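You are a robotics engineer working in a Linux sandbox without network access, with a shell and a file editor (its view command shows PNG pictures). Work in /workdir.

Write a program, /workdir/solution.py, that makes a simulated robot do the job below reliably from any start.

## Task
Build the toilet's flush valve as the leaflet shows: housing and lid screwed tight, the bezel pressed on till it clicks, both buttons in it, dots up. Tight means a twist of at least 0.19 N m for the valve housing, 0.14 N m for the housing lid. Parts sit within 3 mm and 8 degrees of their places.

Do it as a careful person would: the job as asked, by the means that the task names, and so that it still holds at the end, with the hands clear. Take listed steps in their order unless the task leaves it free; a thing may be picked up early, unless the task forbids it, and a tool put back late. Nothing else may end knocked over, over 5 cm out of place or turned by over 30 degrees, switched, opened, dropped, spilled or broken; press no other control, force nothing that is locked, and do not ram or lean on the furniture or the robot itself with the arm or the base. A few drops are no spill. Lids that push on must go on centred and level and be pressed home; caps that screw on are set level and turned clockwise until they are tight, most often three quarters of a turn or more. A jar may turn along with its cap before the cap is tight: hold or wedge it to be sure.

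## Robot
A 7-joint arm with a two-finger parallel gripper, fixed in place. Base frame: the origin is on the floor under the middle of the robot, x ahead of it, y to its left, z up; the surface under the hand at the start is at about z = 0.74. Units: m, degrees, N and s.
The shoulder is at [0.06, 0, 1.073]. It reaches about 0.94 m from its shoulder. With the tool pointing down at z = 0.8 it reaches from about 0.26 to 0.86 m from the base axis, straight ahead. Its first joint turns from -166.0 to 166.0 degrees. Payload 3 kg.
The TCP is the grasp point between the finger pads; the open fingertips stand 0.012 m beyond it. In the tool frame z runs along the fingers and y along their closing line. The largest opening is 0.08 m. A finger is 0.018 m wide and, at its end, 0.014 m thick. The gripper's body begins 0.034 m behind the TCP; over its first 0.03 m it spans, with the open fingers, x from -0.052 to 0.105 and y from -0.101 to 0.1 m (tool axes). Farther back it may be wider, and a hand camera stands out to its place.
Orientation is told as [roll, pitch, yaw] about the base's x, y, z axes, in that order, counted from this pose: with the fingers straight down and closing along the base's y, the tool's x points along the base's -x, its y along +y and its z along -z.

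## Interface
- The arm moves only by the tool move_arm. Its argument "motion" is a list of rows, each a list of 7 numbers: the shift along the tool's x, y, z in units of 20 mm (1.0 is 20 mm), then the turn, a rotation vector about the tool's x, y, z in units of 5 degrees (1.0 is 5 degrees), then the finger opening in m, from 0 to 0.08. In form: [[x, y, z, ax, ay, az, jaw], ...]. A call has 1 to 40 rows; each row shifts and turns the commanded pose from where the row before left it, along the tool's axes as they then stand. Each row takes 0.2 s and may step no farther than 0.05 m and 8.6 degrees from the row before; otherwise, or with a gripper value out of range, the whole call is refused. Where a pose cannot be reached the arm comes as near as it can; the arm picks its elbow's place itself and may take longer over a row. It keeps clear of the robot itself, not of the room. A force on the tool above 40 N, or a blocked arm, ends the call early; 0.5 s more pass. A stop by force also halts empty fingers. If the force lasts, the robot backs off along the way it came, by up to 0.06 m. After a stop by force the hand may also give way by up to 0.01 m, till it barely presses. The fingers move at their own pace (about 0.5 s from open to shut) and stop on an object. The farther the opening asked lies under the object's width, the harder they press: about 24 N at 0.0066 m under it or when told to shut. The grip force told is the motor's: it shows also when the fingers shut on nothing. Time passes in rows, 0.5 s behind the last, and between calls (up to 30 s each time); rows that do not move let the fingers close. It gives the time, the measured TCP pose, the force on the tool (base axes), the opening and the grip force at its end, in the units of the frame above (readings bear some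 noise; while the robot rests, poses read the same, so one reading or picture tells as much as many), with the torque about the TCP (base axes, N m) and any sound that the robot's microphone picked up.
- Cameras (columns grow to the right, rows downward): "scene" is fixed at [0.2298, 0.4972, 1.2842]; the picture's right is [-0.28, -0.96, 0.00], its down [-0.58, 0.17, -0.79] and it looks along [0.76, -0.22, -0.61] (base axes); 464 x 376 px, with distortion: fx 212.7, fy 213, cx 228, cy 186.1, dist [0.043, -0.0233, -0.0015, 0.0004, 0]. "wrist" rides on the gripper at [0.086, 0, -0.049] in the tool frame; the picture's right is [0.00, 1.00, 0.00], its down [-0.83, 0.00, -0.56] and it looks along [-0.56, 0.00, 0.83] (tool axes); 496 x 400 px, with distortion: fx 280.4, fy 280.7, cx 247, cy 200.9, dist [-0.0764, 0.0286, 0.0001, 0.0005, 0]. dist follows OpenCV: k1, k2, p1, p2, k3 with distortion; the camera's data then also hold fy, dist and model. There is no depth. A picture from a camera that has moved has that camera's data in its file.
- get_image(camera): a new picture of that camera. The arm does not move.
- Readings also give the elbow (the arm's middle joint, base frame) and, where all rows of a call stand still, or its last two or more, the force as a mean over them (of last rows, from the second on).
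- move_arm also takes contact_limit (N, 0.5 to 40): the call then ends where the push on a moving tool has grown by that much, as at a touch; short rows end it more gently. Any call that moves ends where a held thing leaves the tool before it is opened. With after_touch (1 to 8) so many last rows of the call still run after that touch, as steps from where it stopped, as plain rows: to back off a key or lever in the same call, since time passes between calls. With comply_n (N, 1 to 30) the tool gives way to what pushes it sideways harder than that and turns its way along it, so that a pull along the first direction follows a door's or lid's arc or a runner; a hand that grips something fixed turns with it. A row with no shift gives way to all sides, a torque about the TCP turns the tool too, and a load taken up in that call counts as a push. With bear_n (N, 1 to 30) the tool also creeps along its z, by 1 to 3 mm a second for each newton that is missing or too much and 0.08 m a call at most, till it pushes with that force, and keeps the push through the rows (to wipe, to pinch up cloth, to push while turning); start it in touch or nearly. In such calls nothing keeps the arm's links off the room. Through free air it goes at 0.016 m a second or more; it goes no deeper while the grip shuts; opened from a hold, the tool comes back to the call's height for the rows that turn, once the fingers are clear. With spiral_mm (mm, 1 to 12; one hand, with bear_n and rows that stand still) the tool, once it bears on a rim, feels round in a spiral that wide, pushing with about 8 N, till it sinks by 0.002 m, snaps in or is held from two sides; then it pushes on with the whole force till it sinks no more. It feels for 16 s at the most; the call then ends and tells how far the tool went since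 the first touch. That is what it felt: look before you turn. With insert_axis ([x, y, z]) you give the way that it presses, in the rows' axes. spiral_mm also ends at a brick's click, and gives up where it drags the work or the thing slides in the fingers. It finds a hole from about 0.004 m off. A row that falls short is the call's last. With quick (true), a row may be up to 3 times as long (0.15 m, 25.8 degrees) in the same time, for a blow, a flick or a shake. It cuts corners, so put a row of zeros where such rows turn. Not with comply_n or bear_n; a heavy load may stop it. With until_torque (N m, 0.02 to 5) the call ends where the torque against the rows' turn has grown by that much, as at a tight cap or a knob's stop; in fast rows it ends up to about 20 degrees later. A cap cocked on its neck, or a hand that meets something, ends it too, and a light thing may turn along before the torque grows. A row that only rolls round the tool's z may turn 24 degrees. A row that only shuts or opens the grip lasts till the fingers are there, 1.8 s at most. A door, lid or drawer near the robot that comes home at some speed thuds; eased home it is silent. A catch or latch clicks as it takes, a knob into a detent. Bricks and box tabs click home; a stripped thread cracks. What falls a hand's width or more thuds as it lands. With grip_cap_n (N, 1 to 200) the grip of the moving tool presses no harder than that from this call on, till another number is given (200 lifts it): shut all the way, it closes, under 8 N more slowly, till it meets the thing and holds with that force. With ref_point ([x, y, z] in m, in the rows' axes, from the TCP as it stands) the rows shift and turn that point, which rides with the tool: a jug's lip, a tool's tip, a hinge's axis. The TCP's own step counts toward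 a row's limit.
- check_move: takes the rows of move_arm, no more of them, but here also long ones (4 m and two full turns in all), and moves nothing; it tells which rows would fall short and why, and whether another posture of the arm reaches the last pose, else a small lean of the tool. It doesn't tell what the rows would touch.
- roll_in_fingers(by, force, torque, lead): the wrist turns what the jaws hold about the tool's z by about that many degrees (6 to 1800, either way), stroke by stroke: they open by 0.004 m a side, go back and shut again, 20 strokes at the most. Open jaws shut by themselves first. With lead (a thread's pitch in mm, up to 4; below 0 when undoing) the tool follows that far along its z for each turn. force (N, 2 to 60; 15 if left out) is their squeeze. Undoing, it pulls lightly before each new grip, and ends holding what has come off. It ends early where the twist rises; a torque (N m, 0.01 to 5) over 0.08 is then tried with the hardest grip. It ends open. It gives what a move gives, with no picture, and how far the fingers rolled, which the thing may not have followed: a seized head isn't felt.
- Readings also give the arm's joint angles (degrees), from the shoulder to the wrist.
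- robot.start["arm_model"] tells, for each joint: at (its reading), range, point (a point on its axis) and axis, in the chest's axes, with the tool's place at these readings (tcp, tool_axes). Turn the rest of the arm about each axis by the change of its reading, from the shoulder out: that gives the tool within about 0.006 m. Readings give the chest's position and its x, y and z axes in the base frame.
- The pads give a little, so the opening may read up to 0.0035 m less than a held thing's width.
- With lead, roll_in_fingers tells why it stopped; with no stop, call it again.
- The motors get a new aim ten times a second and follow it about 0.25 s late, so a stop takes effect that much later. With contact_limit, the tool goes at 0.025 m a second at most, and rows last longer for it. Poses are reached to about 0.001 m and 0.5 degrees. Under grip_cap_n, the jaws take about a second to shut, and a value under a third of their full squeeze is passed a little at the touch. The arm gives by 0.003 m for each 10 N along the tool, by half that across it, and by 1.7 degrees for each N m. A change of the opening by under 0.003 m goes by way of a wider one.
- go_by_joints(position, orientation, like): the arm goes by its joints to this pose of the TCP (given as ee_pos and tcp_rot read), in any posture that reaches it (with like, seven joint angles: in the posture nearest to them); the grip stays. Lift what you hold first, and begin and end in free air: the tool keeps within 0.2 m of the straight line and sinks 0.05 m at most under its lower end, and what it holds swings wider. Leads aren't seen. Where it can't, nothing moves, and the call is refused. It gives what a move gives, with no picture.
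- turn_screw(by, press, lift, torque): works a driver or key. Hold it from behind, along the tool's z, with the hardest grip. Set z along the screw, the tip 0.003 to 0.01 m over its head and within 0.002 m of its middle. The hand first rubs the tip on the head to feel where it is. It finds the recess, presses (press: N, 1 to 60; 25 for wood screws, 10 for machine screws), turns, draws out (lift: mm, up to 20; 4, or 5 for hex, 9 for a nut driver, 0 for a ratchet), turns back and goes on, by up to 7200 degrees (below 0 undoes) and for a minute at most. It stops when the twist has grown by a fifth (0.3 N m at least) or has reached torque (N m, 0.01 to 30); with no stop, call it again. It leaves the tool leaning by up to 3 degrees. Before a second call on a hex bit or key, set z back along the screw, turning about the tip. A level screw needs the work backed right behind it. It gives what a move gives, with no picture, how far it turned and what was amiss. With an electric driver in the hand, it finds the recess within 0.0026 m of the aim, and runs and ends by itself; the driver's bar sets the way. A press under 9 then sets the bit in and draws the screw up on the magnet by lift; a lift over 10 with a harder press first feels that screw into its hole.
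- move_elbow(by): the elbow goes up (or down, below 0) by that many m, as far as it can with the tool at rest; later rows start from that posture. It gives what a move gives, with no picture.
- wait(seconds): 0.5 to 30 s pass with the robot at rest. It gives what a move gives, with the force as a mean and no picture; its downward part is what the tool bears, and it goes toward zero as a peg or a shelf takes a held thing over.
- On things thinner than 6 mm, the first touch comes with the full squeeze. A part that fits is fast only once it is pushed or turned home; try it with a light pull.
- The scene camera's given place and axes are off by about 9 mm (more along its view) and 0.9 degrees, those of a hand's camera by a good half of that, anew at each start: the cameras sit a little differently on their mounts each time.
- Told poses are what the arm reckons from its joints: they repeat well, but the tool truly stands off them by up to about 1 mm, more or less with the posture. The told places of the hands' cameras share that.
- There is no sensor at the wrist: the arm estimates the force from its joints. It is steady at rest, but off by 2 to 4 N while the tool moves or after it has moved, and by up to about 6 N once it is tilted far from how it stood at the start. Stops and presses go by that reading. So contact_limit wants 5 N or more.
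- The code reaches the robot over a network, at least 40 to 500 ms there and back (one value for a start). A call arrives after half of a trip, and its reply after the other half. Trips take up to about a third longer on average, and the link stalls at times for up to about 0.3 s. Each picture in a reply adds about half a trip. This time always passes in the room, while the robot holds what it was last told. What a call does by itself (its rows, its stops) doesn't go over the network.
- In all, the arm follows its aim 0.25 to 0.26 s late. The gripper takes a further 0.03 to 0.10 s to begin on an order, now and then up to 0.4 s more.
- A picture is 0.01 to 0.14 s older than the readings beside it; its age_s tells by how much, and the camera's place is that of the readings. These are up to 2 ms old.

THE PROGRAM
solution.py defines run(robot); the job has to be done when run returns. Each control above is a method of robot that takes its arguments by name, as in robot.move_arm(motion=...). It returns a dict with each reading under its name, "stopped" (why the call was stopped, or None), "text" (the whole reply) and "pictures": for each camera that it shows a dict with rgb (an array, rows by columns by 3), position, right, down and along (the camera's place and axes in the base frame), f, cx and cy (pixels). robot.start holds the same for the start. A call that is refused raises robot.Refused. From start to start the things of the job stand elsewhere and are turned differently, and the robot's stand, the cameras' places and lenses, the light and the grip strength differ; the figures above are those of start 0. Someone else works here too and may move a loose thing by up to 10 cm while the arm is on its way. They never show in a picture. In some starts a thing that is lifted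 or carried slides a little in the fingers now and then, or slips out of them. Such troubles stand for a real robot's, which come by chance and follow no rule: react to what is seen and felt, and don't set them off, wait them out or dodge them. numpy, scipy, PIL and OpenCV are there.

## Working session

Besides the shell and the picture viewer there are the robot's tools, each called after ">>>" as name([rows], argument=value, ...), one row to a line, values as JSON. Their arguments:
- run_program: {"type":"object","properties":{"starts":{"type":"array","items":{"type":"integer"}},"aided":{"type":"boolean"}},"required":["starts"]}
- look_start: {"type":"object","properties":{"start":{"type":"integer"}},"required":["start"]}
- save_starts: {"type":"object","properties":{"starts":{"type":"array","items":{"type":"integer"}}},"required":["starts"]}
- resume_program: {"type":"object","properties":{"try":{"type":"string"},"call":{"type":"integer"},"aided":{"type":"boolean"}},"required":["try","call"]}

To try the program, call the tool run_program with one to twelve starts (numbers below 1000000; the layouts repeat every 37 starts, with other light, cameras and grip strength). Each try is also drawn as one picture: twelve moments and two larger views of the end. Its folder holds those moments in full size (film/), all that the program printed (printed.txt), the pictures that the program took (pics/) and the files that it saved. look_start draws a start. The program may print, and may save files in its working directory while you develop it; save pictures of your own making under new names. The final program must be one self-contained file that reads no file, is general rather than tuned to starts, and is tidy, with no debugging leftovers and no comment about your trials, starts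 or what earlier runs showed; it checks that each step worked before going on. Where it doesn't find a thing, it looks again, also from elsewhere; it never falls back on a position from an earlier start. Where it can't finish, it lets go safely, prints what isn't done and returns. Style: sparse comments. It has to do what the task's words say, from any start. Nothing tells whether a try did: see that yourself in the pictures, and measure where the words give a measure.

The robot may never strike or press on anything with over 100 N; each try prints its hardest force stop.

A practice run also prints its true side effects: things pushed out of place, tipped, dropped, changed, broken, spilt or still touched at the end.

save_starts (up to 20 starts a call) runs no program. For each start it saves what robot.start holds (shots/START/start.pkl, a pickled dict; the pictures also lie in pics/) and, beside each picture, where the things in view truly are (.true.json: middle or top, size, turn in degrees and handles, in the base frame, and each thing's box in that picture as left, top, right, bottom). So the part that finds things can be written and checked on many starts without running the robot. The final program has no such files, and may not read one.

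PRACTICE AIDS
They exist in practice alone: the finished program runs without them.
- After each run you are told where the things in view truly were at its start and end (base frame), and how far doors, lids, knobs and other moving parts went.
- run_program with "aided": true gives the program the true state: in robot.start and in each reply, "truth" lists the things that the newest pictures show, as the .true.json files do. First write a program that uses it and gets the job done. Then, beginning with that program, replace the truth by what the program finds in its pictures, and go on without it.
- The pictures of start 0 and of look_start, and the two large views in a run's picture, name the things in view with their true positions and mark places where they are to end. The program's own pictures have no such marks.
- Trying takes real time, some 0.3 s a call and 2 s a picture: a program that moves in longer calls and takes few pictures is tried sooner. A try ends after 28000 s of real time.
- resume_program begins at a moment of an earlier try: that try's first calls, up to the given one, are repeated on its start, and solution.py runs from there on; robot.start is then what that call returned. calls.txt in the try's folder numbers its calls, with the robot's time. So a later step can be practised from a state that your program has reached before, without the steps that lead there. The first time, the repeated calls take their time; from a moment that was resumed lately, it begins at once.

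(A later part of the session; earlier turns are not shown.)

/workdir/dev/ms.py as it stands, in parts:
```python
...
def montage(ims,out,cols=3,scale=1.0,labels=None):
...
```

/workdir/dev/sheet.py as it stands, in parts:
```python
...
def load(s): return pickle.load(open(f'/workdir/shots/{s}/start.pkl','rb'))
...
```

>>> run_program(starts=[1,2,3,4,5,6,7,8,9,10,11,15], aided=true)

```text
start 1: the program ran to its end; ended at 37 s after 30 calls; force stops 0; side effects: none; picture: runs/011_start1/film.png
truly, at the start (base frame, m): seal washer middle [0.471, 0.228, 0.744], turned -152.0 degrees; overflow tube middle [0.698, -0.116, 0.784], turned -83.0 degrees; blue float middle [0.429, 0.32, 0.755], turned -129.0 degrees; green float middle [0.728, 0.054, 0.75], turned -13.0 degrees; large flush button middle [0.597, -0.214, 0.753], turned -151.0 degrees; small flush button middle [0.638, 0.219, 0.753], turned 178.0 degrees; valve housing middle [0.379, 0.14, 0.786], turned 13.0 degrees; housing lid middle [0.545, -0.116, 0.757], turned -160.0 degrees; button bezel middle [0.578, 0.226, 0.757], turned -11.0 degrees
truly, at the end (base frame, m): seal washer middle [0.471, 0.228, 0.744], turned -152.0 degrees; overflow tube middle [0.698, -0.116, 0.784], turned -83.0 degrees; blue float middle [0.429, 0.32, 0.755], turned -129.0 degrees; green float middle [0.728, 0.054, 0.75], turned -13.0 degrees; large flush button middle [0.597, -0.214, 0.753], turned -151.0 degrees; small flush button middle [0.638, 0.219, 0.753], turned 178.0 degrees; valve housing middle [0.379, 0.14, 0.786], turned 13.0 degrees; housing lid middle [0.545, -0.116, 0.757], turned -160.0 degrees; button bezel middle [0.578, 0.226, 0.757], turned -11.0 degrees; leaflet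 middle [0.893, 0.171, 0.873], turned -83.0 degrees
[ 2.33  0.59  1.73  0.35  0.19 -0.28] 739.7935350021871 [ 0.39 -0.04  0.28]

start 2: the program ran to its end; ended at 44 s after 30 calls; force stops 0; side effects: none; picture: runs/011_start2/film.png
truly, at the start (base frame, m): seal washer middle [0.721, 0.499, 0.744], turned 104.0 degrees; overflow tube middle [0.61, -0.035, 0.784], turned -15.0 degrees; blue float middle [0.672, 0.269, 0.755], turned -107.0 degrees; green float middle [0.547, -0.178, 0.75], turned 15.0 degrees; large flush button middle [0.587, -0.102, 0.753], turned -101.0 degrees; small flush button middle [0.712, 0.395, 0.753], turned -165.0 degrees; valve housing middle [0.491, -0.008, 0.786], turned 145.0 degrees; housing lid middle [0.458, 0.224, 0.757], turned 149.0 degrees; button bezel middle [0.687, 0.135, 0.757], turned 19.0 degrees
truly, at the end (base frame, m): seal washer middle [0.721, 0.499, 0.744], turned 104.0 degrees; overflow tube middle [0.61, -0.035, 0.784], turned -15.0 degrees; blue float middle [0.672, 0.269, 0.755], turned -107.0 degrees; green float middle [0.547, -0.178, 0.75], turned 15.0 degrees; large flush button middle [0.587, -0.102, 0.753], turned -101.0 degrees; small flush button middle [0.712, 0.395, 0.753], turned -165.0 degrees; valve housing middle [0.491, -0.008, 0.786], turned 145.0 degrees; housing lid middle [0.458, 0.224, 0.757], turned 149.0 degrees; button bezel middle [0.687, 0.135, 0.757], turned 19.0 degrees; leaflet middle [0.882, -0.006, 0.873], turned -94.0 degrees
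[-2.06 -2.98  0.74  0.03  0.27  0.27] 740.2129897066173 [-0.2   0.34 -0.22]

start 3: the program ran to its end; ended at 41 s after 30 calls; force stops 0; side effects: none; picture: runs/011_start3/film.png
truly, at the start (base frame, m): seal washer middle [0.725, 0.175, 0.744], turned 167.0 degrees; overflow tube middle [0.674, 0.271, 0.784], turned 20.0 degrees; blue float middle [0.512, 0.252, 0.755], turned 67.0 degrees; green float middle [0.618, -0.144, 0.75], turned -101.0 degrees; large flush button middle [0.717, -0.034, 0.753], turned 72.0 degrees; small flush button middle [0.507, 0.416, 0.753], turned 48.0 degrees; valve housing middle [0.473, 0.097, 0.786], turned -161.0 degrees; housing lid middle [0.779, -0.194, 0.757], turned 167.0 degrees; button bezel middle [0.752, 0.332, 0.757], turned 112.0 degrees
truly, at the end (base frame, m): seal washer middle [0.725, 0.175, 0.744], turned 167.0 degrees; overflow tube middle [0.674, 0.271, 0.784], turned 20.0 degrees; blue float middle [0.512, 0.252, 0.755], turned 67.0 degrees; green float middle [0.618, -0.144, 0.75], turned -101.0 degrees; large flush button middle [0.717, -0.034, 0.753], turned 72.0 degrees; small flush button middle [0.507, 0.416, 0.753], turned 48.0 degrees; valve housing middle [0.473, 0.097, 0.786], turned -161.0 degrees; housing lid middle [0.779, -0.194, 0.757], turned 167.0 degrees; button bezel middle [0.752, 0.332, 0.757], turned 112.0 degrees; leaflet middle [0.926, 0.105, 0.873], turned -87.0 degrees
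[ 0.3   1.68  2.85  0.64 -0.14  0.49] 741.1980933456229 [ 0.69 -0.27 -0.27]

start 4: the program ran to its end; ended at 36 s after 30 calls; force stops 0; side effects: none; picture: runs/011_start4/film.png
truly, at the start (base frame, m): seal washer middle [0.508, 0.317, 0.744], turned -15.0 degrees; overflow tube middle [0.548, 0.421, 0.784], turned -130.0 degrees; blue float middle [0.638, 0.422, 0.755], turned -142.0 degrees; green float middle [0.509, 0.134, 0.75], turned 74.0 degrees; large flush button middle [0.736, -0.033, 0.753], turned 114.0 degrees; small flush button middle [0.659, 0.603, 0.753], turned 70.0 degrees; valve housing middle [0.763, 0.343, 0.786], turned -69.0 degrees; housing lid middle [0.542, -0.079, 0.757], turned -86.0 degrees; button bezel middle [0.624, 0.532, 0.757], turned -97.0 degrees
truly, at the end (base frame, m): seal washer middle [0.508, 0.317, 0.744], turned -15.0 degrees; overflow tube middle [0.548, 0.421, 0.784], turned -130.0 degrees; blue float middle [0.638, 0.422, 0.755], turned -142.0 degrees; green float middle [0.509, 0.134, 0.75], turned 74.0 degrees; large flush button middle [0.736, -0.033, 0.753], turned 114.0 degrees; small flush button middle [0.659, 0.603, 0.753], turned 70.0 degrees; valve housing middle [0.763, 0.343, 0.786], turned -69.0 degrees; housing lid middle [0.542, -0.079, 0.757], turned -86.0 degrees; button bezel middle [0.624, 0.532, 0.757], turned -97.0 degrees; leaflet middle [0.928, 0.237, 0.873], turned -88.0 degrees
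[-0.24  2.8  -6.47 -0.47 -0.05  0.1 ] 740.3940674025831 [-0.08 -0.65  0.01]

start 5: the program ran to its end; ended at 35 s after 30 calls; force stops 0; side effects: none; picture: runs/011_start5/film.png
truly, at the start (base frame, m): seal washer middle [0.533, 0.216, 0.744], turned 9.0 degrees; overflow tube middle [0.603, 0.061, 0.784], turned 46.0 degrees; blue float middle [0.715, 0.05, 0.755], turned 165.0 degrees; green float middle [0.773, 0.13, 0.75], turned 67.0 degrees; large flush button middle [0.726, -0.058, 0.753], turned 116.0 degrees; small flush button middle [0.669, 0.575, 0.753], turned -50.0 degrees; valve housing middle [0.609, 0.439, 0.786], turned -120.0 degrees; housing lid middle [0.424, 0.058, 0.757], turned 75.0 degrees; button bezel middle [0.782, 0.264, 0.757], turned -25.0 degrees
truly, at the end (base frame, m): seal washer middle [0.533, 0.216, 0.744], turned 9.0 degrees; overflow tube middle [0.603, 0.061, 0.784], turned 46.0 degrees; blue float middle [0.715, 0.05, 0.755], turned 165.0 degrees; green float middle [0.773, 0.13, 0.75], turned 67.0 degrees; large flush button middle [0.726, -0.058, 0.753], turned 116.0 degrees; small flush button middle [0.669, 0.575, 0.753], turned -50.0 degrees; valve housing middle [0.609, 0.439, 0.786], turned -120.0 degrees; housing lid middle [0.424, 0.058, 0.757], turned 75.0 degrees; button bezel middle [0.782, 0.264, 0.757], turned -25.0 degrees; leaflet middle [0.982, 0.238, 0.873], turned -84.0 degrees
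[ 3.37  1.45  6.94 -0.33 -0.14  0.41] 739.0748687941347 [ 0.57 -0.51 -0.3 ]

start 6: the program ran to its end; ended at 41 s after 30 calls; force stops 0; side effects: none; picture: runs/011_start6/film.png
truly, at the start (base frame, m): seal washer middle [0.659, 0.432, 0.744], turned -17.0 degrees; overflow tube middle [0.81, -0.027, 0.784], turned -87.0 degrees; blue float middle [0.601, 0.252, 0.755], turned 31.0 degrees; green float middle [0.627, 0.089, 0.75], turned 38.0 degrees; large flush button middle [0.836, -0.111, 0.753], turned 148.0 degrees; small flush button middle [0.539, 0.35, 0.753], turned -76.0 degrees; valve housing middle [0.796, 0.46, 0.786], turned 48.0 degrees; housing lid middle [0.741, -0.208, 0.757], turned 112.0 degrees; button bezel middle [0.729, 0.246, 0.757], turned 49.0 degrees
truly, at the end (base frame, m): seal washer middle [0.659, 0.432, 0.744], turned -17.0 degrees; overflow tube middle [0.81, -0.027, 0.784], turned -87.0 degrees; blue float middle [0.601, 0.252, 0.755], turned 31.0 degrees; green float middle [0.627, 0.089, 0.75], turned 38.0 degrees; large flush button middle [0.836, -0.111, 0.753], turned 148.0 degrees; small flush button middle [0.539, 0.35, 0.753], turned -76.0 degrees; valve housing middle [0.796, 0.46, 0.786], turned 48.0 degrees; housing lid middle [0.741, -0.208, 0.757], turned 112.0 degrees; button bezel middle [0.729, 0.246, 0.757], turned 49.0 degrees; leaflet middle [1.044, 0.05, 0.873], turned -88.0 degrees
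[-0.27 -0.18  6.63 -0.25 -0.16  0.13] 740.9120600918886 [ 0.24  0.48 -0.02]

start 7: the program ran to its end; ended at 46 s after 30 calls; force stops 0; side effects: none; picture: runs/011_start7/film.png
truly, at the start (base frame, m): seal washer middle [0.709, 0.449, 0.744], turned 68.0 degrees; overflow tube middle [0.404, 0.218, 0.784], turned 106.0 degrees; blue float middle [0.626, 0.331, 0.755], turned 149.0 degrees; green float middle [0.7, 0.08, 0.75], turned 82.0 degrees; large flush button middle [0.761, 0.105, 0.753], turned -30.0 degrees; small flush button middle [0.617, 0.569, 0.753], turned -130.0 degrees; valve housing middle [0.474, 0.302, 0.786], turned 38.0 degrees; housing lid middle [0.474, -0.121, 0.757], turned -72.0 degrees; button bezel middle [0.705, 0.316, 0.757], turned 7.0 degrees
truly, at the end (base frame, m): seal washer middle [0.709, 0.449, 0.744], turned 68.0 degrees; overflow tube middle [0.404, 0.218, 0.784], turned 106.0 degrees; blue float middle [0.626, 0.331, 0.755], turned 149.0 degrees; green float middle [0.7, 0.08, 0.75], turned 82.0 degrees; large flush button middle [0.761, 0.105, 0.753], turned -30.0 degrees; small flush button middle [0.617, 0.569, 0.753], turned -130.0 degrees; valve housing middle [0.474, 0.302, 0.786], turned 38.0 degrees; housing lid middle [0.474, -0.121, 0.757], turned -72.0 degrees; button bezel middle [0.705, 0.316, 0.757], turned 7.0 degrees; leaflet middle [0.926, 0.186, 0.873], turned -98.0 degrees
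[ 5.46 -3.05 -1.   -0.1   0.13 -0.27] 741.0581277524079 [ 0.22 -0.58 -0.07]

start 8: the program ran to its end; ended at 39 s after 30 calls; force stops 0; side effects: none; picture: runs/011_start8/film.png
truly, at the start (base frame, m): seal washer middle [0.609, 0.311, 0.744], turned -69.0 degrees; overflow tube middle [0.483, -0.001, 0.784], turned 117.0 degrees; blue float middle [0.675, 0.232, 0.755], turned 29.0 degrees; green float middle [0.462, 0.212, 0.75], turned 147.0 degrees; large flush button middle [0.713, 0.047, 0.753], turned -175.0 degrees; small flush button middle [0.767, 0.101, 0.753], turned 66.0 degrees; valve housing middle [0.622, -0.086, 0.786], turned 123.0 degrees; housing lid middle [0.524, -0.209, 0.757], turned 86.0 degrees; button bezel middle [0.719, 0.435, 0.757], turned -144.0 degrees
truly, at the end (base frame, m): seal washer middle [0.609, 0.311, 0.744], turned -69.0 degrees; overflow tube middle [0.483, -0.001, 0.784], turned 117.0 degrees; blue float middle [0.675, 0.232, 0.755], turned 29.0 degrees; green float middle [0.462, 0.212, 0.75], turned 147.0 degrees; large flush button middle [0.713, 0.047, 0.753], turned -175.0 degrees; small flush button middle [0.767, 0.101, 0.753], turned 66.0 degrees; valve housing middle [0.622, -0.086, 0.786], turned 123.0 degrees; housing lid middle [0.524, -0.209, 0.757], turned 86.0 degrees; button bezel middle [0.719, 0.435, 0.757], turned -144.0 degrees; leaflet middle [0.931, 0.039, 0.873], turned -86.0 degrees
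[ 1.75  1.03  0.21  0.04  0.34 -0.19] 739.4558236908191 [-0.58 -0.21  0.04]

start 9: the program ran to its end; ended at 37 s after 30 calls; force stops 0; side effects: none; picture: runs/011_start9/film.png
truly, at the start (base frame, m): seal washer middle [0.613, -0.06, 0.744], turned -80.0 degrees; overflow tube middle [0.433, 0.064, 0.784], turned -115.0 degrees; blue float middle [0.505, 0.09, 0.755], turned 103.0 degrees; green float middle [0.469, -0.141, 0.75], turned -11.0 degrees; large flush button middle [0.418, -0.224, 0.753], turned -29.0 degrees; small flush button middle [0.584, 0.28, 0.753], turned 59.0 degrees; valve housing middle [0.7, 0.271, 0.786], turned 137.0 degrees; housing lid middle [0.662, -0.257, 0.757], turned 61.0 degrees; button bezel middle [0.473, 0.316, 0.757], turned 130.0 degrees
truly, at the end (base frame, m): seal washer middle [0.613, -0.06, 0.744], turned -80.0 degrees; overflow tube middle [0.433, 0.064, 0.784], turned -115.0 degrees; blue float middle [0.505, 0.09, 0.755], turned 103.0 degrees; green float middle [0.469, -0.141, 0.75], turned -11.0 degrees; large flush button middle [0.418, -0.224, 0.753], turned -29.0 degrees; small flush button middle [0.584, 0.28, 0.753], turned 59.0 degrees; valve housing middle [0.7, 0.271, 0.786], turned 137.0 degrees; housing lid middle [0.662, -0.257, 0.757], turned 61.0 degrees; button bezel middle [0.473, 0.316, 0.757], turned 130.0 degrees; leaflet middle [0.897, -0.016, 0.873], turned -104.0 degrees
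[-1.44 -5.17 -2.5   0.06 -0.22 -0.24] 740.6458373897361 [0.16 0.37 0.13]

start 10: the program ran to its end; ended at 45 s after 30 calls; force stops 0; side effects: none; picture: runs/011_start10/film.png
truly, at the start (base frame, m): seal washer middle [0.482, 0.049, 0.744], turned -38.0 degrees; overflow tube middle [0.682, 0.029, 0.784], turned 95.0 degrees; blue float middle [0.453, 0.248, 0.755], turned -174.0 degrees; green float middle [0.737, 0.279, 0.75], turned -79.0 degrees; large flush button middle [0.619, -0.035, 0.753], turned 77.0 degrees; small flush button middle [0.759, 0.352, 0.753], turned 45.0 degrees; valve housing middle [0.472, 0.432, 0.786], turned 41.0 degrees; housing lid middle [0.562, -0.172, 0.757], turned -72.0 degrees; button bezel middle [0.507, 0.33, 0.757], turned -155.0 degrees
truly, at the end (base frame, m): seal washer middle [0.482, 0.049, 0.744], turned -38.0 degrees; overflow tube middle [0.682, 0.029, 0.784], turned 95.0 degrees; blue float middle [0.453, 0.248, 0.755], turned -174.0 degrees; green float middle [0.737, 0.279, 0.75], turned -79.0 degrees; large flush button middle [0.619, -0.035, 0.753], turned 77.0 degrees; small flush button middle [0.759, 0.352, 0.753], turned 45.0 degrees; valve housing middle [0.472, 0.432, 0.786], turned 41.0 degrees; housing lid middle [0.562, -0.172, 0.757], turned -72.0 degrees; button bezel middle [0.507, 0.33, 0.757], turned -155.0 degrees; leaflet middle [0.929, 0.09, 0.873], turned -96.0 degrees
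[-2.61  1.35 -1.89 -0.1  -0.26 -0.29] 741.1084155208448 [-0.34 -0.58 -0.11]

start 11: the program ran to its end; ended at 36 s after 30 calls; force stops 0; side effects: none; picture: runs/011_start11/film.png
truly, at the start (base frame, m): seal washer middle [0.842, 0.181, 0.744], turned 97.0 degrees; overflow tube middle [0.767, 0.053, 0.784], turned -9.0 degrees; blue float middle [0.666, 0.592, 0.755], turned 130.0 degrees; green float middle [0.517, 0.209, 0.75], turned -62.0 degrees; large flush button middle [0.612, 0.22, 0.753], turned -146.0 degrees; small flush button middle [0.657, 0.397, 0.753], turned 2.0 degrees; valve housing middle [0.796, 0.327, 0.786], turned -36.0 degrees; housing lid middle [0.774, -0.108, 0.757], turned 115.0 degrees; button bezel middle [0.579, 0.402, 0.757], turned 154.0 degrees
truly, at the end (base frame, m): seal washer middle [0.842, 0.181, 0.744], turned 97.0 degrees; overflow tube middle [0.767, 0.053, 0.784], turned -9.0 degrees; blue float middle [0.666, 0.592, 0.755], turned 130.0 degrees; green float middle [0.517, 0.209, 0.75], turned -62.0 degrees; large flush button middle [0.612, 0.22, 0.753], turned -146.0 degrees; small flush button middle [0.657, 0.397, 0.753], turned 2.0 degrees; valve housing middle [0.796, 0.327, 0.786], turned -36.0 degrees; housing lid middle [0.774, -0.108, 0.757], turned 115.0 degrees; button bezel middle [0.579, 0.402, 0.757], turned 154.0 degrees; leaflet middle [1.008, 0.225, 0.873], turned -86.0 degrees
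[ 3.55  0.24  8.8  -0.26  0.3  -0.51] 739.8783915229544 [ 0.56 -0.14  0.07]

start 15: the program ran to its end; ended at 39 s after 30 calls; force stops 0; side effects: none; picture: runs/011_start15/film.png
truly, at the start (base frame, m): seal washer middle [0.61, 0.576, 0.744], turned 126.0 degrees; overflow tube middle [0.521, 0.497, 0.784], turned -113.0 degrees; blue float middle [0.327, 0.491, 0.755], turned -161.0 degrees; green float middle [0.58, 0.277, 0.75], turned 72.0 degrees; large flush button middle [0.624, 0.41, 0.753], turned -105.0 degrees; small flush button middle [0.454, 0.731, 0.753], turned 0.0 degrees; valve housing middle [0.327, 0.835, 0.786], turned -170.0 degrees; housing lid middle [0.46, 0.41, 0.757], turned -173.0 degrees; button bezel middle [0.211, 0.539, 0.757], turned 79.0 degrees
truly, at the end (base frame, m): seal washer middle [0.61, 0.576, 0.744], turned 126.0 degrees; overflow tube middle [0.521, 0.497, 0.784], turned -113.0 degrees; blue float middle [0.327, 0.491, 0.755], turned -161.0 degrees; green float middle [0.58, 0.277, 0.75], turned 72.0 degrees; large flush button middle [0.624, 0.41, 0.753], turned -105.0 degrees; small flush button middle [0.454, 0.731, 0.753], turned 0.0 degrees; valve housing middle [0.327, 0.835, 0.786], turned -170.0 degrees; housing lid middle [0.46, 0.41, 0.757], turned -173.0 degrees; button bezel middle [0.211, 0.539, 0.757], turned 79.0 degrees; leaflet middle [0.575, 0.838, 0.873], turned -48.0 degrees
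[ 1.48  1.01 -2.82 -0.45  0.26 -0.36] 739.8289176037931 [-0.16 -0.39 -0.17]
```

```bash
cd /workdir; ls; ls src dev runs; cat src/a_head.py src/b_view.py
```

```text
dev
pics
runs
shots
solution.py
src
start0
view
dev:
S.py
build.py
cal0.py
exp_rest.py
lay.py
lib0.py
mount0.npy
ms.py
sheet.py
t1.py
t2.py
t3.py
t4.py
t5.py
t6.py
t7.py
x_survey.py

runs:
002_start1
004_start0
005_start0
006_start0
007_start0
008_start0
009_start0
010_start0
011_start1
011_start10
011_start11
011_start15
011_start2
011_start3
011_start4
011_start5
011_start6
011_start7
011_start8
011_start9

src:
a_head.py
b_view.py
c_calib.py
g_arm.py
"""Builds the toilet's flush valve on its base plate, as the leaflet shows.

Lengths are in mm and angles in degrees. A tool pose is [x, y, z, yaw, tilt],
the tilt being a turn about the line along which the fingers close.
"""
import cv2
import numpy as np
from scipy.optimize import least_squares
from scipy.spatial.transform import Rotation

TABLE = 740.0
SHOULDER = np.array([60.0, 0.0, 1073.0])
UPPER_ARM, FOREARM = 326.6, 392.8
WRIST_BACK, WRIST_ASIDE = 207.0, 88.0
YAW_RANGE = (-112.0, 202.0)
CAMERA_AT = np.array([86.1, 0.0, -49.2])
CAMERA_AXES = np.array([[0, 1, 0], [-0.8269, 0, -0.5623], [-0.5623, 0, 0.8269]]).T
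OPEN = 80.0
UP = np.array([0.0, 0.0, 1.0])


class Trouble(Exception):
    """A step did not work out."""


def turn(axis, degrees):
    c, s = np.cos(np.radians(degrees)), np.sin(np.radians(degrees))
    return np.array({"x": [[1, 0, 0], [0, c, -s], [0, s, c]],
                     "y": [[c, 0, s], [0, 1, 0], [-s, 0, c]],
                     "z": [[c, -s, 0], [s, c, 0], [0, 0, 1]]}[axis])


def tool_axes(yaw, tilt):
    return turn("z", yaw) @ turn("y", tilt) @ np.diag([-1.0, 1.0, -1.0])


def unit(v):
    return v / (np.linalg.norm(v, axis=-1, keepdims=True) + 1e-12)


def wrap(degrees):
    return (degrees + 180.0) % 360.0 - 180.0


def heading(v):
    return np.degrees(np.arctan2(v[1], v[0]))


def towards(degrees):
    return turn("z", degrees)[:, 0]


def azimuth(point):
    return heading(point[:2] - SHOULDER[:2])


def polar(radius, degrees):
    return np.r_[SHOULDER[:2], TABLE] + radius * towards(degrees)


def blur(image, sigma):
    return cv2.GaussianBlur(image, (0, 0), sigma)


def sample(image, uv):
    flat = uv.reshape(-1, uv.shape[-2], 2).astype(np.float32)
    got = cv2.remap(image, flat, None, cv2.INTER_LINEAR)
    return got.reshape(uv.shape[:-1] + image.shape[2:])


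class View:
    """One picture; mount is the shared correction to the told camera pose."""

    def __init__(self, picture, mount=None, gap=None):
        self.rgb = picture["rgb"].astype(np.float32)
        self.mount = np.zeros(6) if mount is None else mount
        self.told_at = 1000 * np.array(picture["position"], float)
        self.told_axes = np.array([picture[k] for k in ("right", "down", "along")], float).T
        self.focal = np.array([picture["f"], picture.get("fy", picture["f"])])
        self.centre = np.array([picture["cx"], picture["cy"]])
        self.dist = np.array(picture.get("dist", np.zeros(5)), float)
        self.tool = Rotation.from_matrix(self.told_axes @ CAMERA_AXES.T).as_matrix()
        self.tcp = self.told_at - self.tool @ CAMERA_AT
        self.gap = gap
        self.clear = self.clear_of_fingers(3.0)
        log = np.log(blur(self.rgb, 0.7) + 6)
        self.tones = np.dstack([log.mean(2), log[..., 0] - log[..., 2],
                                log[..., 1] - (log[..., 0] + log[..., 2]) / 2])

    def pose(self, mount=None):
        mount = self.mount if mount is None else mount
        return (self.told_at + self.told_axes @ mount[:3],
                self.told_axes @ Rotation.from_rotvec(np.radians(mount[3:6])).as_matrix())

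    def project(self, points):
        eye, axes = self.pose()
        seen = (points - eye) @ axes
        depth = np.maximum(seen[..., 2], 1.0)
        x, y = seen[..., 0] / depth, seen[..., 1] / depth
        k1, k2, p1, p2, k3 = self.dist
        r = np.minimum(x * x + y * y, 2.5)
        gain = 1 + r * (k1 + r * (k2 + r * k3))
        bent = [x * gain + 2 * p1 * x * y + p2 * (r + 2 * x * x),
                y * gain + 2 * p2 * x * y + p1 * (r + 2 * y * y)]
        return np.clip(np.stack(bent, -1) * self.focal + self.centre, -9999, 9999)

    def clear_of_fingers(self, margin):
        mask = np.zeros(self.rgb.shape[:2], np.uint8)
        mask[4:-3, 3:-3] = 1
        outline = [(-1, 13), (15, 13), (32, -36), (5, -36), (-1, -9)]
        for side in (-1, 1) if self.gap is not None else ():
            corners = [(x, side * (self.gap / 2 + y + margin * np.sign(y - 6)), z + margin * np.sign(z))
                       for x in (-10 - margin, 10 + margin) for y, z in outline]
            uv = self.project(self.tcp + np.array(corners) @ self.tool.T)
            cv2.fillConvexPoly(mask, cv2.convexHull(np.int32(uv)), 0)
        return mask.astype(np.float32)


class Grid:
    """A square of level plane onto which pictures are flattened."""

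    def __init__(self, middle, half, step):
        line = np.arange(-half, half + step / 2, step)
        self.xy = np.stack(np.meshgrid(middle[0] + line, middle[1] + line), -1)
        self.step = step

    def pixels(self, view, z):
        return view.project(np.dstack([self.xy, np.full(self.xy.shape[:2], z)]))

    def ring_mean(self, image, inner, outer):
        n = int(outer / self.step + 1)
        radius = np.hypot(*np.mgrid[-n:n + 1, -n:n + 1]) * self.step
        kernel = np.clip((outer - radius) / self.step + 0.5, 0, 1)
        if inner > 0:
            kernel -= np.clip((inner - radius) / self.step + 0.5, 0, 1)
        return cv2.filter2D(image, -1, np.float32(kernel / kernel.sum()))

    def peaks(self, score, count, apart):
        score, found = score.copy(), []
        for _ in range(count):
            index = np.unravel_index(score.argmax(), score.shape)
            found.append((float(score[index]), self.xy[index]))
            score[np.linalg.norm(self.xy - self.xy[index], axis=-1) < apart] = -np.inf
        return found


def base_candidates(view):
    """Places that look like a dark disc on a pale plate amid wood."""
    grid = Grid(SHOULDER, 900, 4.0)
    uv = grid.pixels(view, TABLE + 16)
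    light, warmth, _ = np.moveaxis(sample(view.tones, uv), -1, 0)
    clear = sample(view.clear, uv)

    def mean(image, inner, outer):
        return grid.ring_mean(image * clear, inner, outer) / (grid.ring_mean(clear, inner, outer) + 1e-3)

    plate = mean(light, 48, 62)
    uneven = np.sqrt(np.maximum(mean(light * light, 48, 62) - plate ** 2, 0))
    contrast = plate - mean(light, 12, 38) - uneven
    wood = mean(warmth, 95, 125) - np.maximum(mean(warmth, 48, 62), mean(warmth, 12, 38))
    score = np.clip(contrast, 0, 1) * np.clip(wood / 0.2, 0, 1) * (grid.ring_mean(clear, 0, 62) > 0.8)
    distance = np.linalg.norm(grid.xy - SHOULDER[:2], axis=-1)
    score[(distance < 300) | (distance > 850)] = 0
    return grid.peaks(score, 2, 80)
```

```bash
cd /workdir; cat src/c_calib.py src/g_arm.py dev/x_survey.py dev/build.py dev/ms.py
```

```text
def wood_mask(view):
    chroma = view.tones[..., 1:]
    usual = np.median(chroma[:280][view.clear[:280] > 0], axis=0)
    return np.float32((np.abs(blur(chroma, 1.0) - usual) < (0.2, 0.07)).all(2)) * view.clear


def flattened_grain(view, grid, z):
    uv = grid.pixels(view, z)
    light = sample(np.log(view.rgb.mean(2) + 6), uv)
    wood = cv2.morphologyEx(np.uint8(sample(wood_mask(view), uv) > 0.9), cv2.MORPH_CLOSE, np.ones((3, 3)))
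    wood = np.float32(cv2.erode(wood, np.ones((5, 5))))
    grain = (blur(light, 1.0) - blur(light * wood, 5) / (blur(wood, 5) + 1e-3)) * wood
    grain /= np.sqrt(blur(grain * grain, 12)) + 0.005
    near = np.linalg.norm(grid.xy - view.told_at[:2], axis=-1) < 1.5 * (view.told_at[2] - z)
    return np.uint8(np.clip(128 + 40 * grain, 0, 255)), np.uint8(cv2.erode(wood, np.ones((31, 31))) * near)


def grain_matches(flats):
    matches = []
    for i, (first, first_ok) in enumerate(flats):
        for j, (second, second_ok) in enumerate(flats[:i]):
            spots = cv2.goodFeaturesToTrack(first, 80, 0.02, 15, mask=first_ok & second_ok, blockSize=15)
            if spots is None:
                continue
            moved, found, _ = cv2.calcOpticalFlowPyrLK(first, second, spots, None, winSize=(31, 31), maxLevel=2)
            for a, b in zip(spots[found > 0].tolist(), moved[found > 0].tolist()):
                if min(b) > 0 and max(b) < len(second) - 1:
                    patches = cv2.getRectSubPix(first, (31, 31), a), cv2.getRectSubPix(second, (31, 31), b)
                    if cv2.matchTemplate(*patches, cv2.TM_CCOEFF_NORMED)[0, 0] > 0.62:
                        matches.append((i, j, *a, *b))
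    return np.array(matches).reshape(-1, 6)


def calibrate(views, middle):
    """Corrects the views' shared mount so that they agree on the table's grain.

    Returns the table's height, or None if the pictures do not settle it.
    """
    mount, table, grid = views[0].mount, TABLE, Grid(middle, 300, 1.0)

    def poses(trial):
        return [np.array(part) for part in zip(*(view.pose(trial) for view in views))]

    for _ in range(3):
        matches = grain_matches([flattened_grain(view, grid, table) for view in views])
        if len(matches) < 60:
            return None
        which = matches[:, :2].astype(int)
        spots = np.dstack([matches[:, 2:].reshape(-1, 2, 2) + grid.xy[0, 0], np.full(which.shape, table)])
        eyes, axes = poses(mount)
        rays = np.einsum("nkji,nkj->nki", axes[which], spots - eyes[which])

        def misfit(x):
            eyes, axes = poses(x)
            way, eye = np.einsum("nkij,nkj->nki", axes[which], rays), eyes[which]
            hit = eye[..., :2] + way[..., :2] * (TABLE + x[6] - eye[..., 2:]) / way[..., 2:]
            return np.r_[2 * (hit[:, 0] - hit[:, 1]).ravel(), x / (5, 5, 5, 0.6, 0.6, 0.6, 2)]

        solved = least_squares(misfit, np.r_[mount, table - TABLE], loss="cauchy")
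        mount[:], table = solved.x[:6], TABLE + solved.x[6]
    return table if np.median(np.abs(solved.fun)) < 1.5 else None


class Arm:
    """Moves the tool, in the frame in which the hand camera's place is told."""

    def __init__(self, robot):
        self.robot = robot
        self.mount = np.zeros(6)
        self.offset = np.zeros(3)
        self.jaw = OPEN
        self.note(robot.start)
        self.sync()

    def note(self, reply):
        self.reply = reply
        self.gap = 1000 * reply["finger_gap"]
        return reply

    def measured(self):
        return 1000 * np.array(self.reply["ee_pos"]) - self.offset

    def sync(self, position=None, axes=None):
        if position is None:
            position = self.measured()
            axes = Rotation.from_euler("xyz", self.reply["tcp_rot"], degrees=True).as_matrix() @ tool_axes(0, 0)
        rough = azimuth(position) - self.reply["joint angles"][6]
        yaw = rough + wrap(heading(axes[:, 1]) - 90 - rough)
        tilt = np.degrees(np.arctan2(-axes[:, 2] @ towards(yaw), -axes[2, 2]))
        self.pose, self.axes = np.r_[position, yaw, tilt], axes

    def rows(self, poses, speed):
        rows, pose, axes = [], self.pose, self.axes
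        for goal in poses:
            span = goal - pose
            count = int(max(np.linalg.norm(span[:3]) / (0.2 * speed), np.hypot(*span[3:]) / 8) + 1)
            for k in range(1, count + 1):
                new = tool_axes(*(pose + span * k / count)[3:])
                spin = np.degrees(Rotation.from_matrix(axes.T @ new).as_rotvec())
                parts = int(np.linalg.norm(spin) / 8.5 + 1)
                row = np.r_[span[:3] @ axes / 20 / count / parts, spin / 5 / parts, self.jaw / 1000]
                rows += [row.tolist()] * parts
                axes = new
            pose = goal
        return rows

    def move(self, *poses, speed=200, **options):
        """Goes through the poses; tells whether it got to the last one."""
        poses = [np.array(pose, float) for pose in poses]
        rows = self.rows(poses, speed)
        for first in range(0, len(rows), 40):
            reply = self.note(self.robot.move_arm(motion=rows[first:first + 40], **options))
            if reply["stopped"] or "out of reach" in reply["text"]:
                self.sync()
                if reply["stopped"] or first + 40 < len(rows):
                    return False
                return np.linalg.norm(self.pose - poses[-1]) < 3
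        self.pose, self.axes = poses[-1], tool_axes(*poses[-1][3:])
        return True

    def stay(self, rows=1, **options):
        return self.note(self.robot.move_arm(motion=[[0.0] * 6 + [self.jaw / 1000]] * rows, **options))

    def grip(self, opening, cap=200):
        self.jaw = float(min(opening, OPEN))
        self.stay(3 if cap == 200 else 7, grip_cap_n=cap)

    def look(self):
        self.stay()
        view = View(self.robot.get_image(camera="wrist")["pictures"]["wrist"], self.mount, self.gap)
        self.offset += self.measured() - view.tcp
        self.sync(view.tcp, view.tool)
        return view


def viewpoint(target, distance, yaw, tilt):
    """The tool pose from which the camera has the target in its middle."""
    return np.r_[target - tool_axes(yaw, tilt) @ (CAMERA_AT + distance * CAMERA_AXES[:, 2]), yaw, tilt]
def run(robot):
    import pickle
    arm=Arm(robot); P=robot.start['pictures']
    c=max(base_candidates(View(P['scene']))+base_candidates(View(P['wrist'],gap=80)),key=lambda k:k[0])[1]
    az=azimuth(c); B=np.r_[c,TABLE+15]
    poses=[viewpoint(polar(750,az+d),380,az+d,12) for d in (-30,0,30)]
    poses+=[viewpoint(polar(500,az+d),380,az+d+y,20) for d,y in ((38,40),(0,0),(-38,-40))]
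    poses+=[viewpoint(B,d,az+y,t) for d,y,t in ((240,-90,15),(220,0,0),(240,90,15),(280,175,10))]
    V=[]
    for p in poses:
        ok=arm.move(p); V.append(arm.look())
        if not ok: print('missed',p.round(),arm.reply['text'][-300:])
    t=calibrate(V,c); print(arm.mount.round(2),t,arm.offset.round(2))
import glob,sys
def text(extra=()):
    return ''.join(open(f).read() for f in sorted(glob.glob('/workdir/src/[a-z]_*.py')))+''.join(open('/workdir/dev/'+e).read() for e in extra)
open('/workdir/dev/S.py','w').write(text())
if __name__=='__main__': open('/workdir/solution.py','w').write(text(sys.argv[1:]))
import pickle,sys,numpy as np,cv2
def montage(ims,out,cols=3,scale=1.0,labels=None):
    ims=[cv2.resize(i,None,fx=scale,fy=scale,interpolation=cv2.INTER_CUBIC) if scale!=1 else i.copy() for i in ims]
    h=max(i.shape[0] for i in ims); w=max(i.shape[1] for i in ims)
    rows=(len(ims)+cols-1)//cols
    sh=np.zeros((rows*h,cols*w,3),np.uint8)
    for k,i in enumerate(ims):
        i=np.ascontiguousarray(i)
        if i.ndim==2: i=np.dstack([i]*3)
        if labels is not None: cv2.putText(i,str(labels[k]),(4,14),0,0.45,(255,255,0),1,cv2.LINE_AA)
        sh[k//cols*h:k//cols*h+i.shape[0],k%cols*w:k%cols*w+i.shape[1]]=i
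    cv2.imwrite(out,sh[...,::-1])
```

```bash
cd /workdir; ls runs/011_start1 runs/011_start1/pics; cat runs/011_start1/pics/*001*.json | head -50; python3 -c "
import json
d=json.load(open('shots/1/pics/000_scene.true.json'))
print(json.dumps(d)[:3000])
"; cat dev/lay.py; cat dev/t7.py
```

```text
runs/011_start1:
calls.txt
film
film.png
pics
printed.txt
solution.py

runs/011_start1/pics:
000_scene.json
000_scene.png
000_wrist.json
000_wrist.png
003_wrist.json
003_wrist.png
007_wrist.json
007_wrist.png
010_wrist.json
010_wrist.png
014_wrist.json
014_wrist.png
017_wrist.json
017_wrist.png
021_wrist.json
021_wrist.png
024_wrist.json
024_wrist.png
028_wrist.json
028_wrist.png
031_wrist.json
031_wrist.png
035_wrist.json
035_wrist.png
{"time_s": 0.0, "things": [{"name": "seal washer", "centre": [0.471, 0.228, 0.744], "size": [0.043, 0.043, 0.008], "yaw": -152.0, "tilt": 0, "foot_top_z": [0.74, 0.748], "box": [135, 242, 150, 254]}, {"name": "overflow tube", "centre": [0.698, -0.116, 0.784], "size": [0.04, 0.04, 0.088], "yaw": -83.0, "tilt": 0, "foot_top_z": [0.74, 0.828], "box": [150, 162, 160, 181]}, {"name": "blue float", "centre": [0.429, 0.32, 0.755], "size": [0.043, 0.043, 0.03], "yaw": -129.0, "tilt": 0, "foot_top_z": [0.74, 0.77], "box": [119, 267, 140, 287]}, {"name": "green float", "centre": [0.728, 0.054, 0.75], "size": [0.039, 0.039, 0.02], "yaw": -13.0, "tilt": 0, "foot_top_z": [0.74, 0.76], "box": [117, 191, 129, 200]}, {"name": "large flush button", "centre": [0.597, -0.214, 0.753], "size": [0.025, 0.042, 0.026], "yaw": -151.0, "tilt": 0, "foot_top_z": [0.74, 0.766], "box": [181, 166, 187, 175]}, {"name": "small flush button", "centre": [0.638, 0.219, 0.753], "size": [0.015, 0.037, 0.026], "yaw": 178.0, "tilt": 0, "foot_top_z": [0.74, 0.766], "box": [99, 223,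 112, 236]}, {"name": "valve housing", "centre": [0.379, 0.14, 0.786], "size": [0.056, 0.056, 0.092], "yaw": 13.0, "tilt": 0, "foot_top_z": [0.74, 0.832], "box": [170, 212, 191, 244]}, {"name": "housing lid", "centre": [0.545, -0.116, 0.757], "size": [0.059, 0.059, 0.034], "yaw": -160.0, "tilt": 0, "foot_top_z": [0.74, 0.774], "box": [176, 177, 189, 190]}, {"name": "button bezel", "centre": [0.578, 0.226, 0.757], "size": [0.054, 0.054, 0.034], "yaw": -11.0, "tilt": 0, "foot_top_z": [0.74, 0.774], "box": [105, 225, 126, 243]}]}
import json,pickle,numpy as np
names=set()
for s in range(37):
    T={}
    for c in ('scene','wrist'):
        for t in json.load(open(f'shots/{s}/pics/000_{c}.true.json'))['things']: T[t['name']]=t
    names|=set(T)
    d=pickle.load(open(f'shots/{s}/start.pkl','rb'))
    print(s,len(T),np.round(d['ee_pos'][:2],2),' '.join(f"{n.split()[0][:3]}{n.split()[-1][:3]}({t['centre'][0]:.2f},{t['centre'][1]:.2f})" for n,t in sorted(T.items())), {t['foot_top_z'][0] for t in T.values()},{t['tilt'] for t in T.values()})
print(names)
import collections
S=collections.defaultdict(set)
for s in range(37):
    for c in ('scene','wrist'):
        for t in json.load(open(f'shots/{s}/pics/000_{c}.true.json'))['things']: S[t['name']].add(tuple(t['size']))
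for k,v in S.items(): print(k,v)
import build,pickle,time
from S import *
for s in range(37):
    d=pickle.load(open(f'../shots/{s}/start.pkl','rb')); t=time.time()
    o=[base_candidates(View(d['pictures'][c],gap=g)) for c,g in (('scene',None),('wrist',80))]
    print(s,*[f'{a:.2f}@{b[0]:.0f},{b[1]:.0f}' for k in o for a,b in k],round(time.time()-t,2))cat: 'runs/011_start1/pics/*001*.json': No such file or directory
```

View /workdir/start0/pics/000_wrist.png

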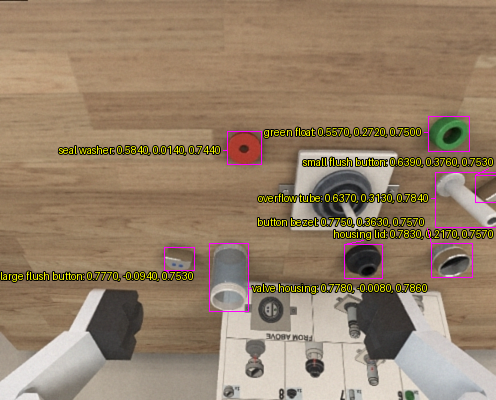

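```bash
cd /workdir/dev; cat ../runs/011_start1/pics/003_wrist.json; cat > data.py <<'E'
import json,glob,numpy as np,cv2,os
KEY={'seal washer':'washer','overflow tube':'tube','blue float':'blue','green float':'green','large flush button':'large','small flush button':'small','valve housing':'housing','housing lid':'lid','button bezel':'bezel'}
def truth(s):
    T={}
    for c in ('scene','wrist'):
        for t in json.load(open(f'/workdir/shots/{s%37}/pics/000_{c}.true.json'))['things']:
            T[KEY.get(t['name'],t['name'])]=np.r_[1000*np.array(t['centre'][:2]),t['yaw']]
    return T
def pic(f):
    d=json.load(open(f[:-4]+'.json')); d['rgb']=cv2.imread(f)[...,::-1].copy(); return d
def pics(run): return [pic(f) for f in sorted(glob.glob(f'{run}/pics/*_wrist.png'))]
E
python3 -c "
from data import *; from ms import *
P=pics('../runs/011_start3')
montage([p['rgb'] for p in P[1:]],'../view/a.png',cols=4,scale=0.9)
print(truth(3))
"
```

```text
{"position": [0.6292, -0.2065, 1.0916], "right": [0.3399, 0.9404, 0.001], "down": [0.8698, -0.3147, 0.38], "along": [0.3576, -0.1283, -0.9249], "f": 280.4, "cx": 247.0, "cy": 200.9, "fy": 280.7, "dist": [-0.0764, 0.0286, 0.0001, 0.0005, 0], "model": "radial", "age_s": 0.046}{'washer': array([725., 175., 167.]), 'tube': array([674., 271.,  20.]), 'blue': array([512., 252.,  67.]), 'green': array([ 618., -144., -101.]), 'large': array([717., -34.,  72.]), 'small': array([507., 416.,  48.]), 'housing': array([ 473.,   97., -161.]), 'lid': array([ 779., -194.,  167.]), 'bezel': array([752., 332., 112.])}
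```

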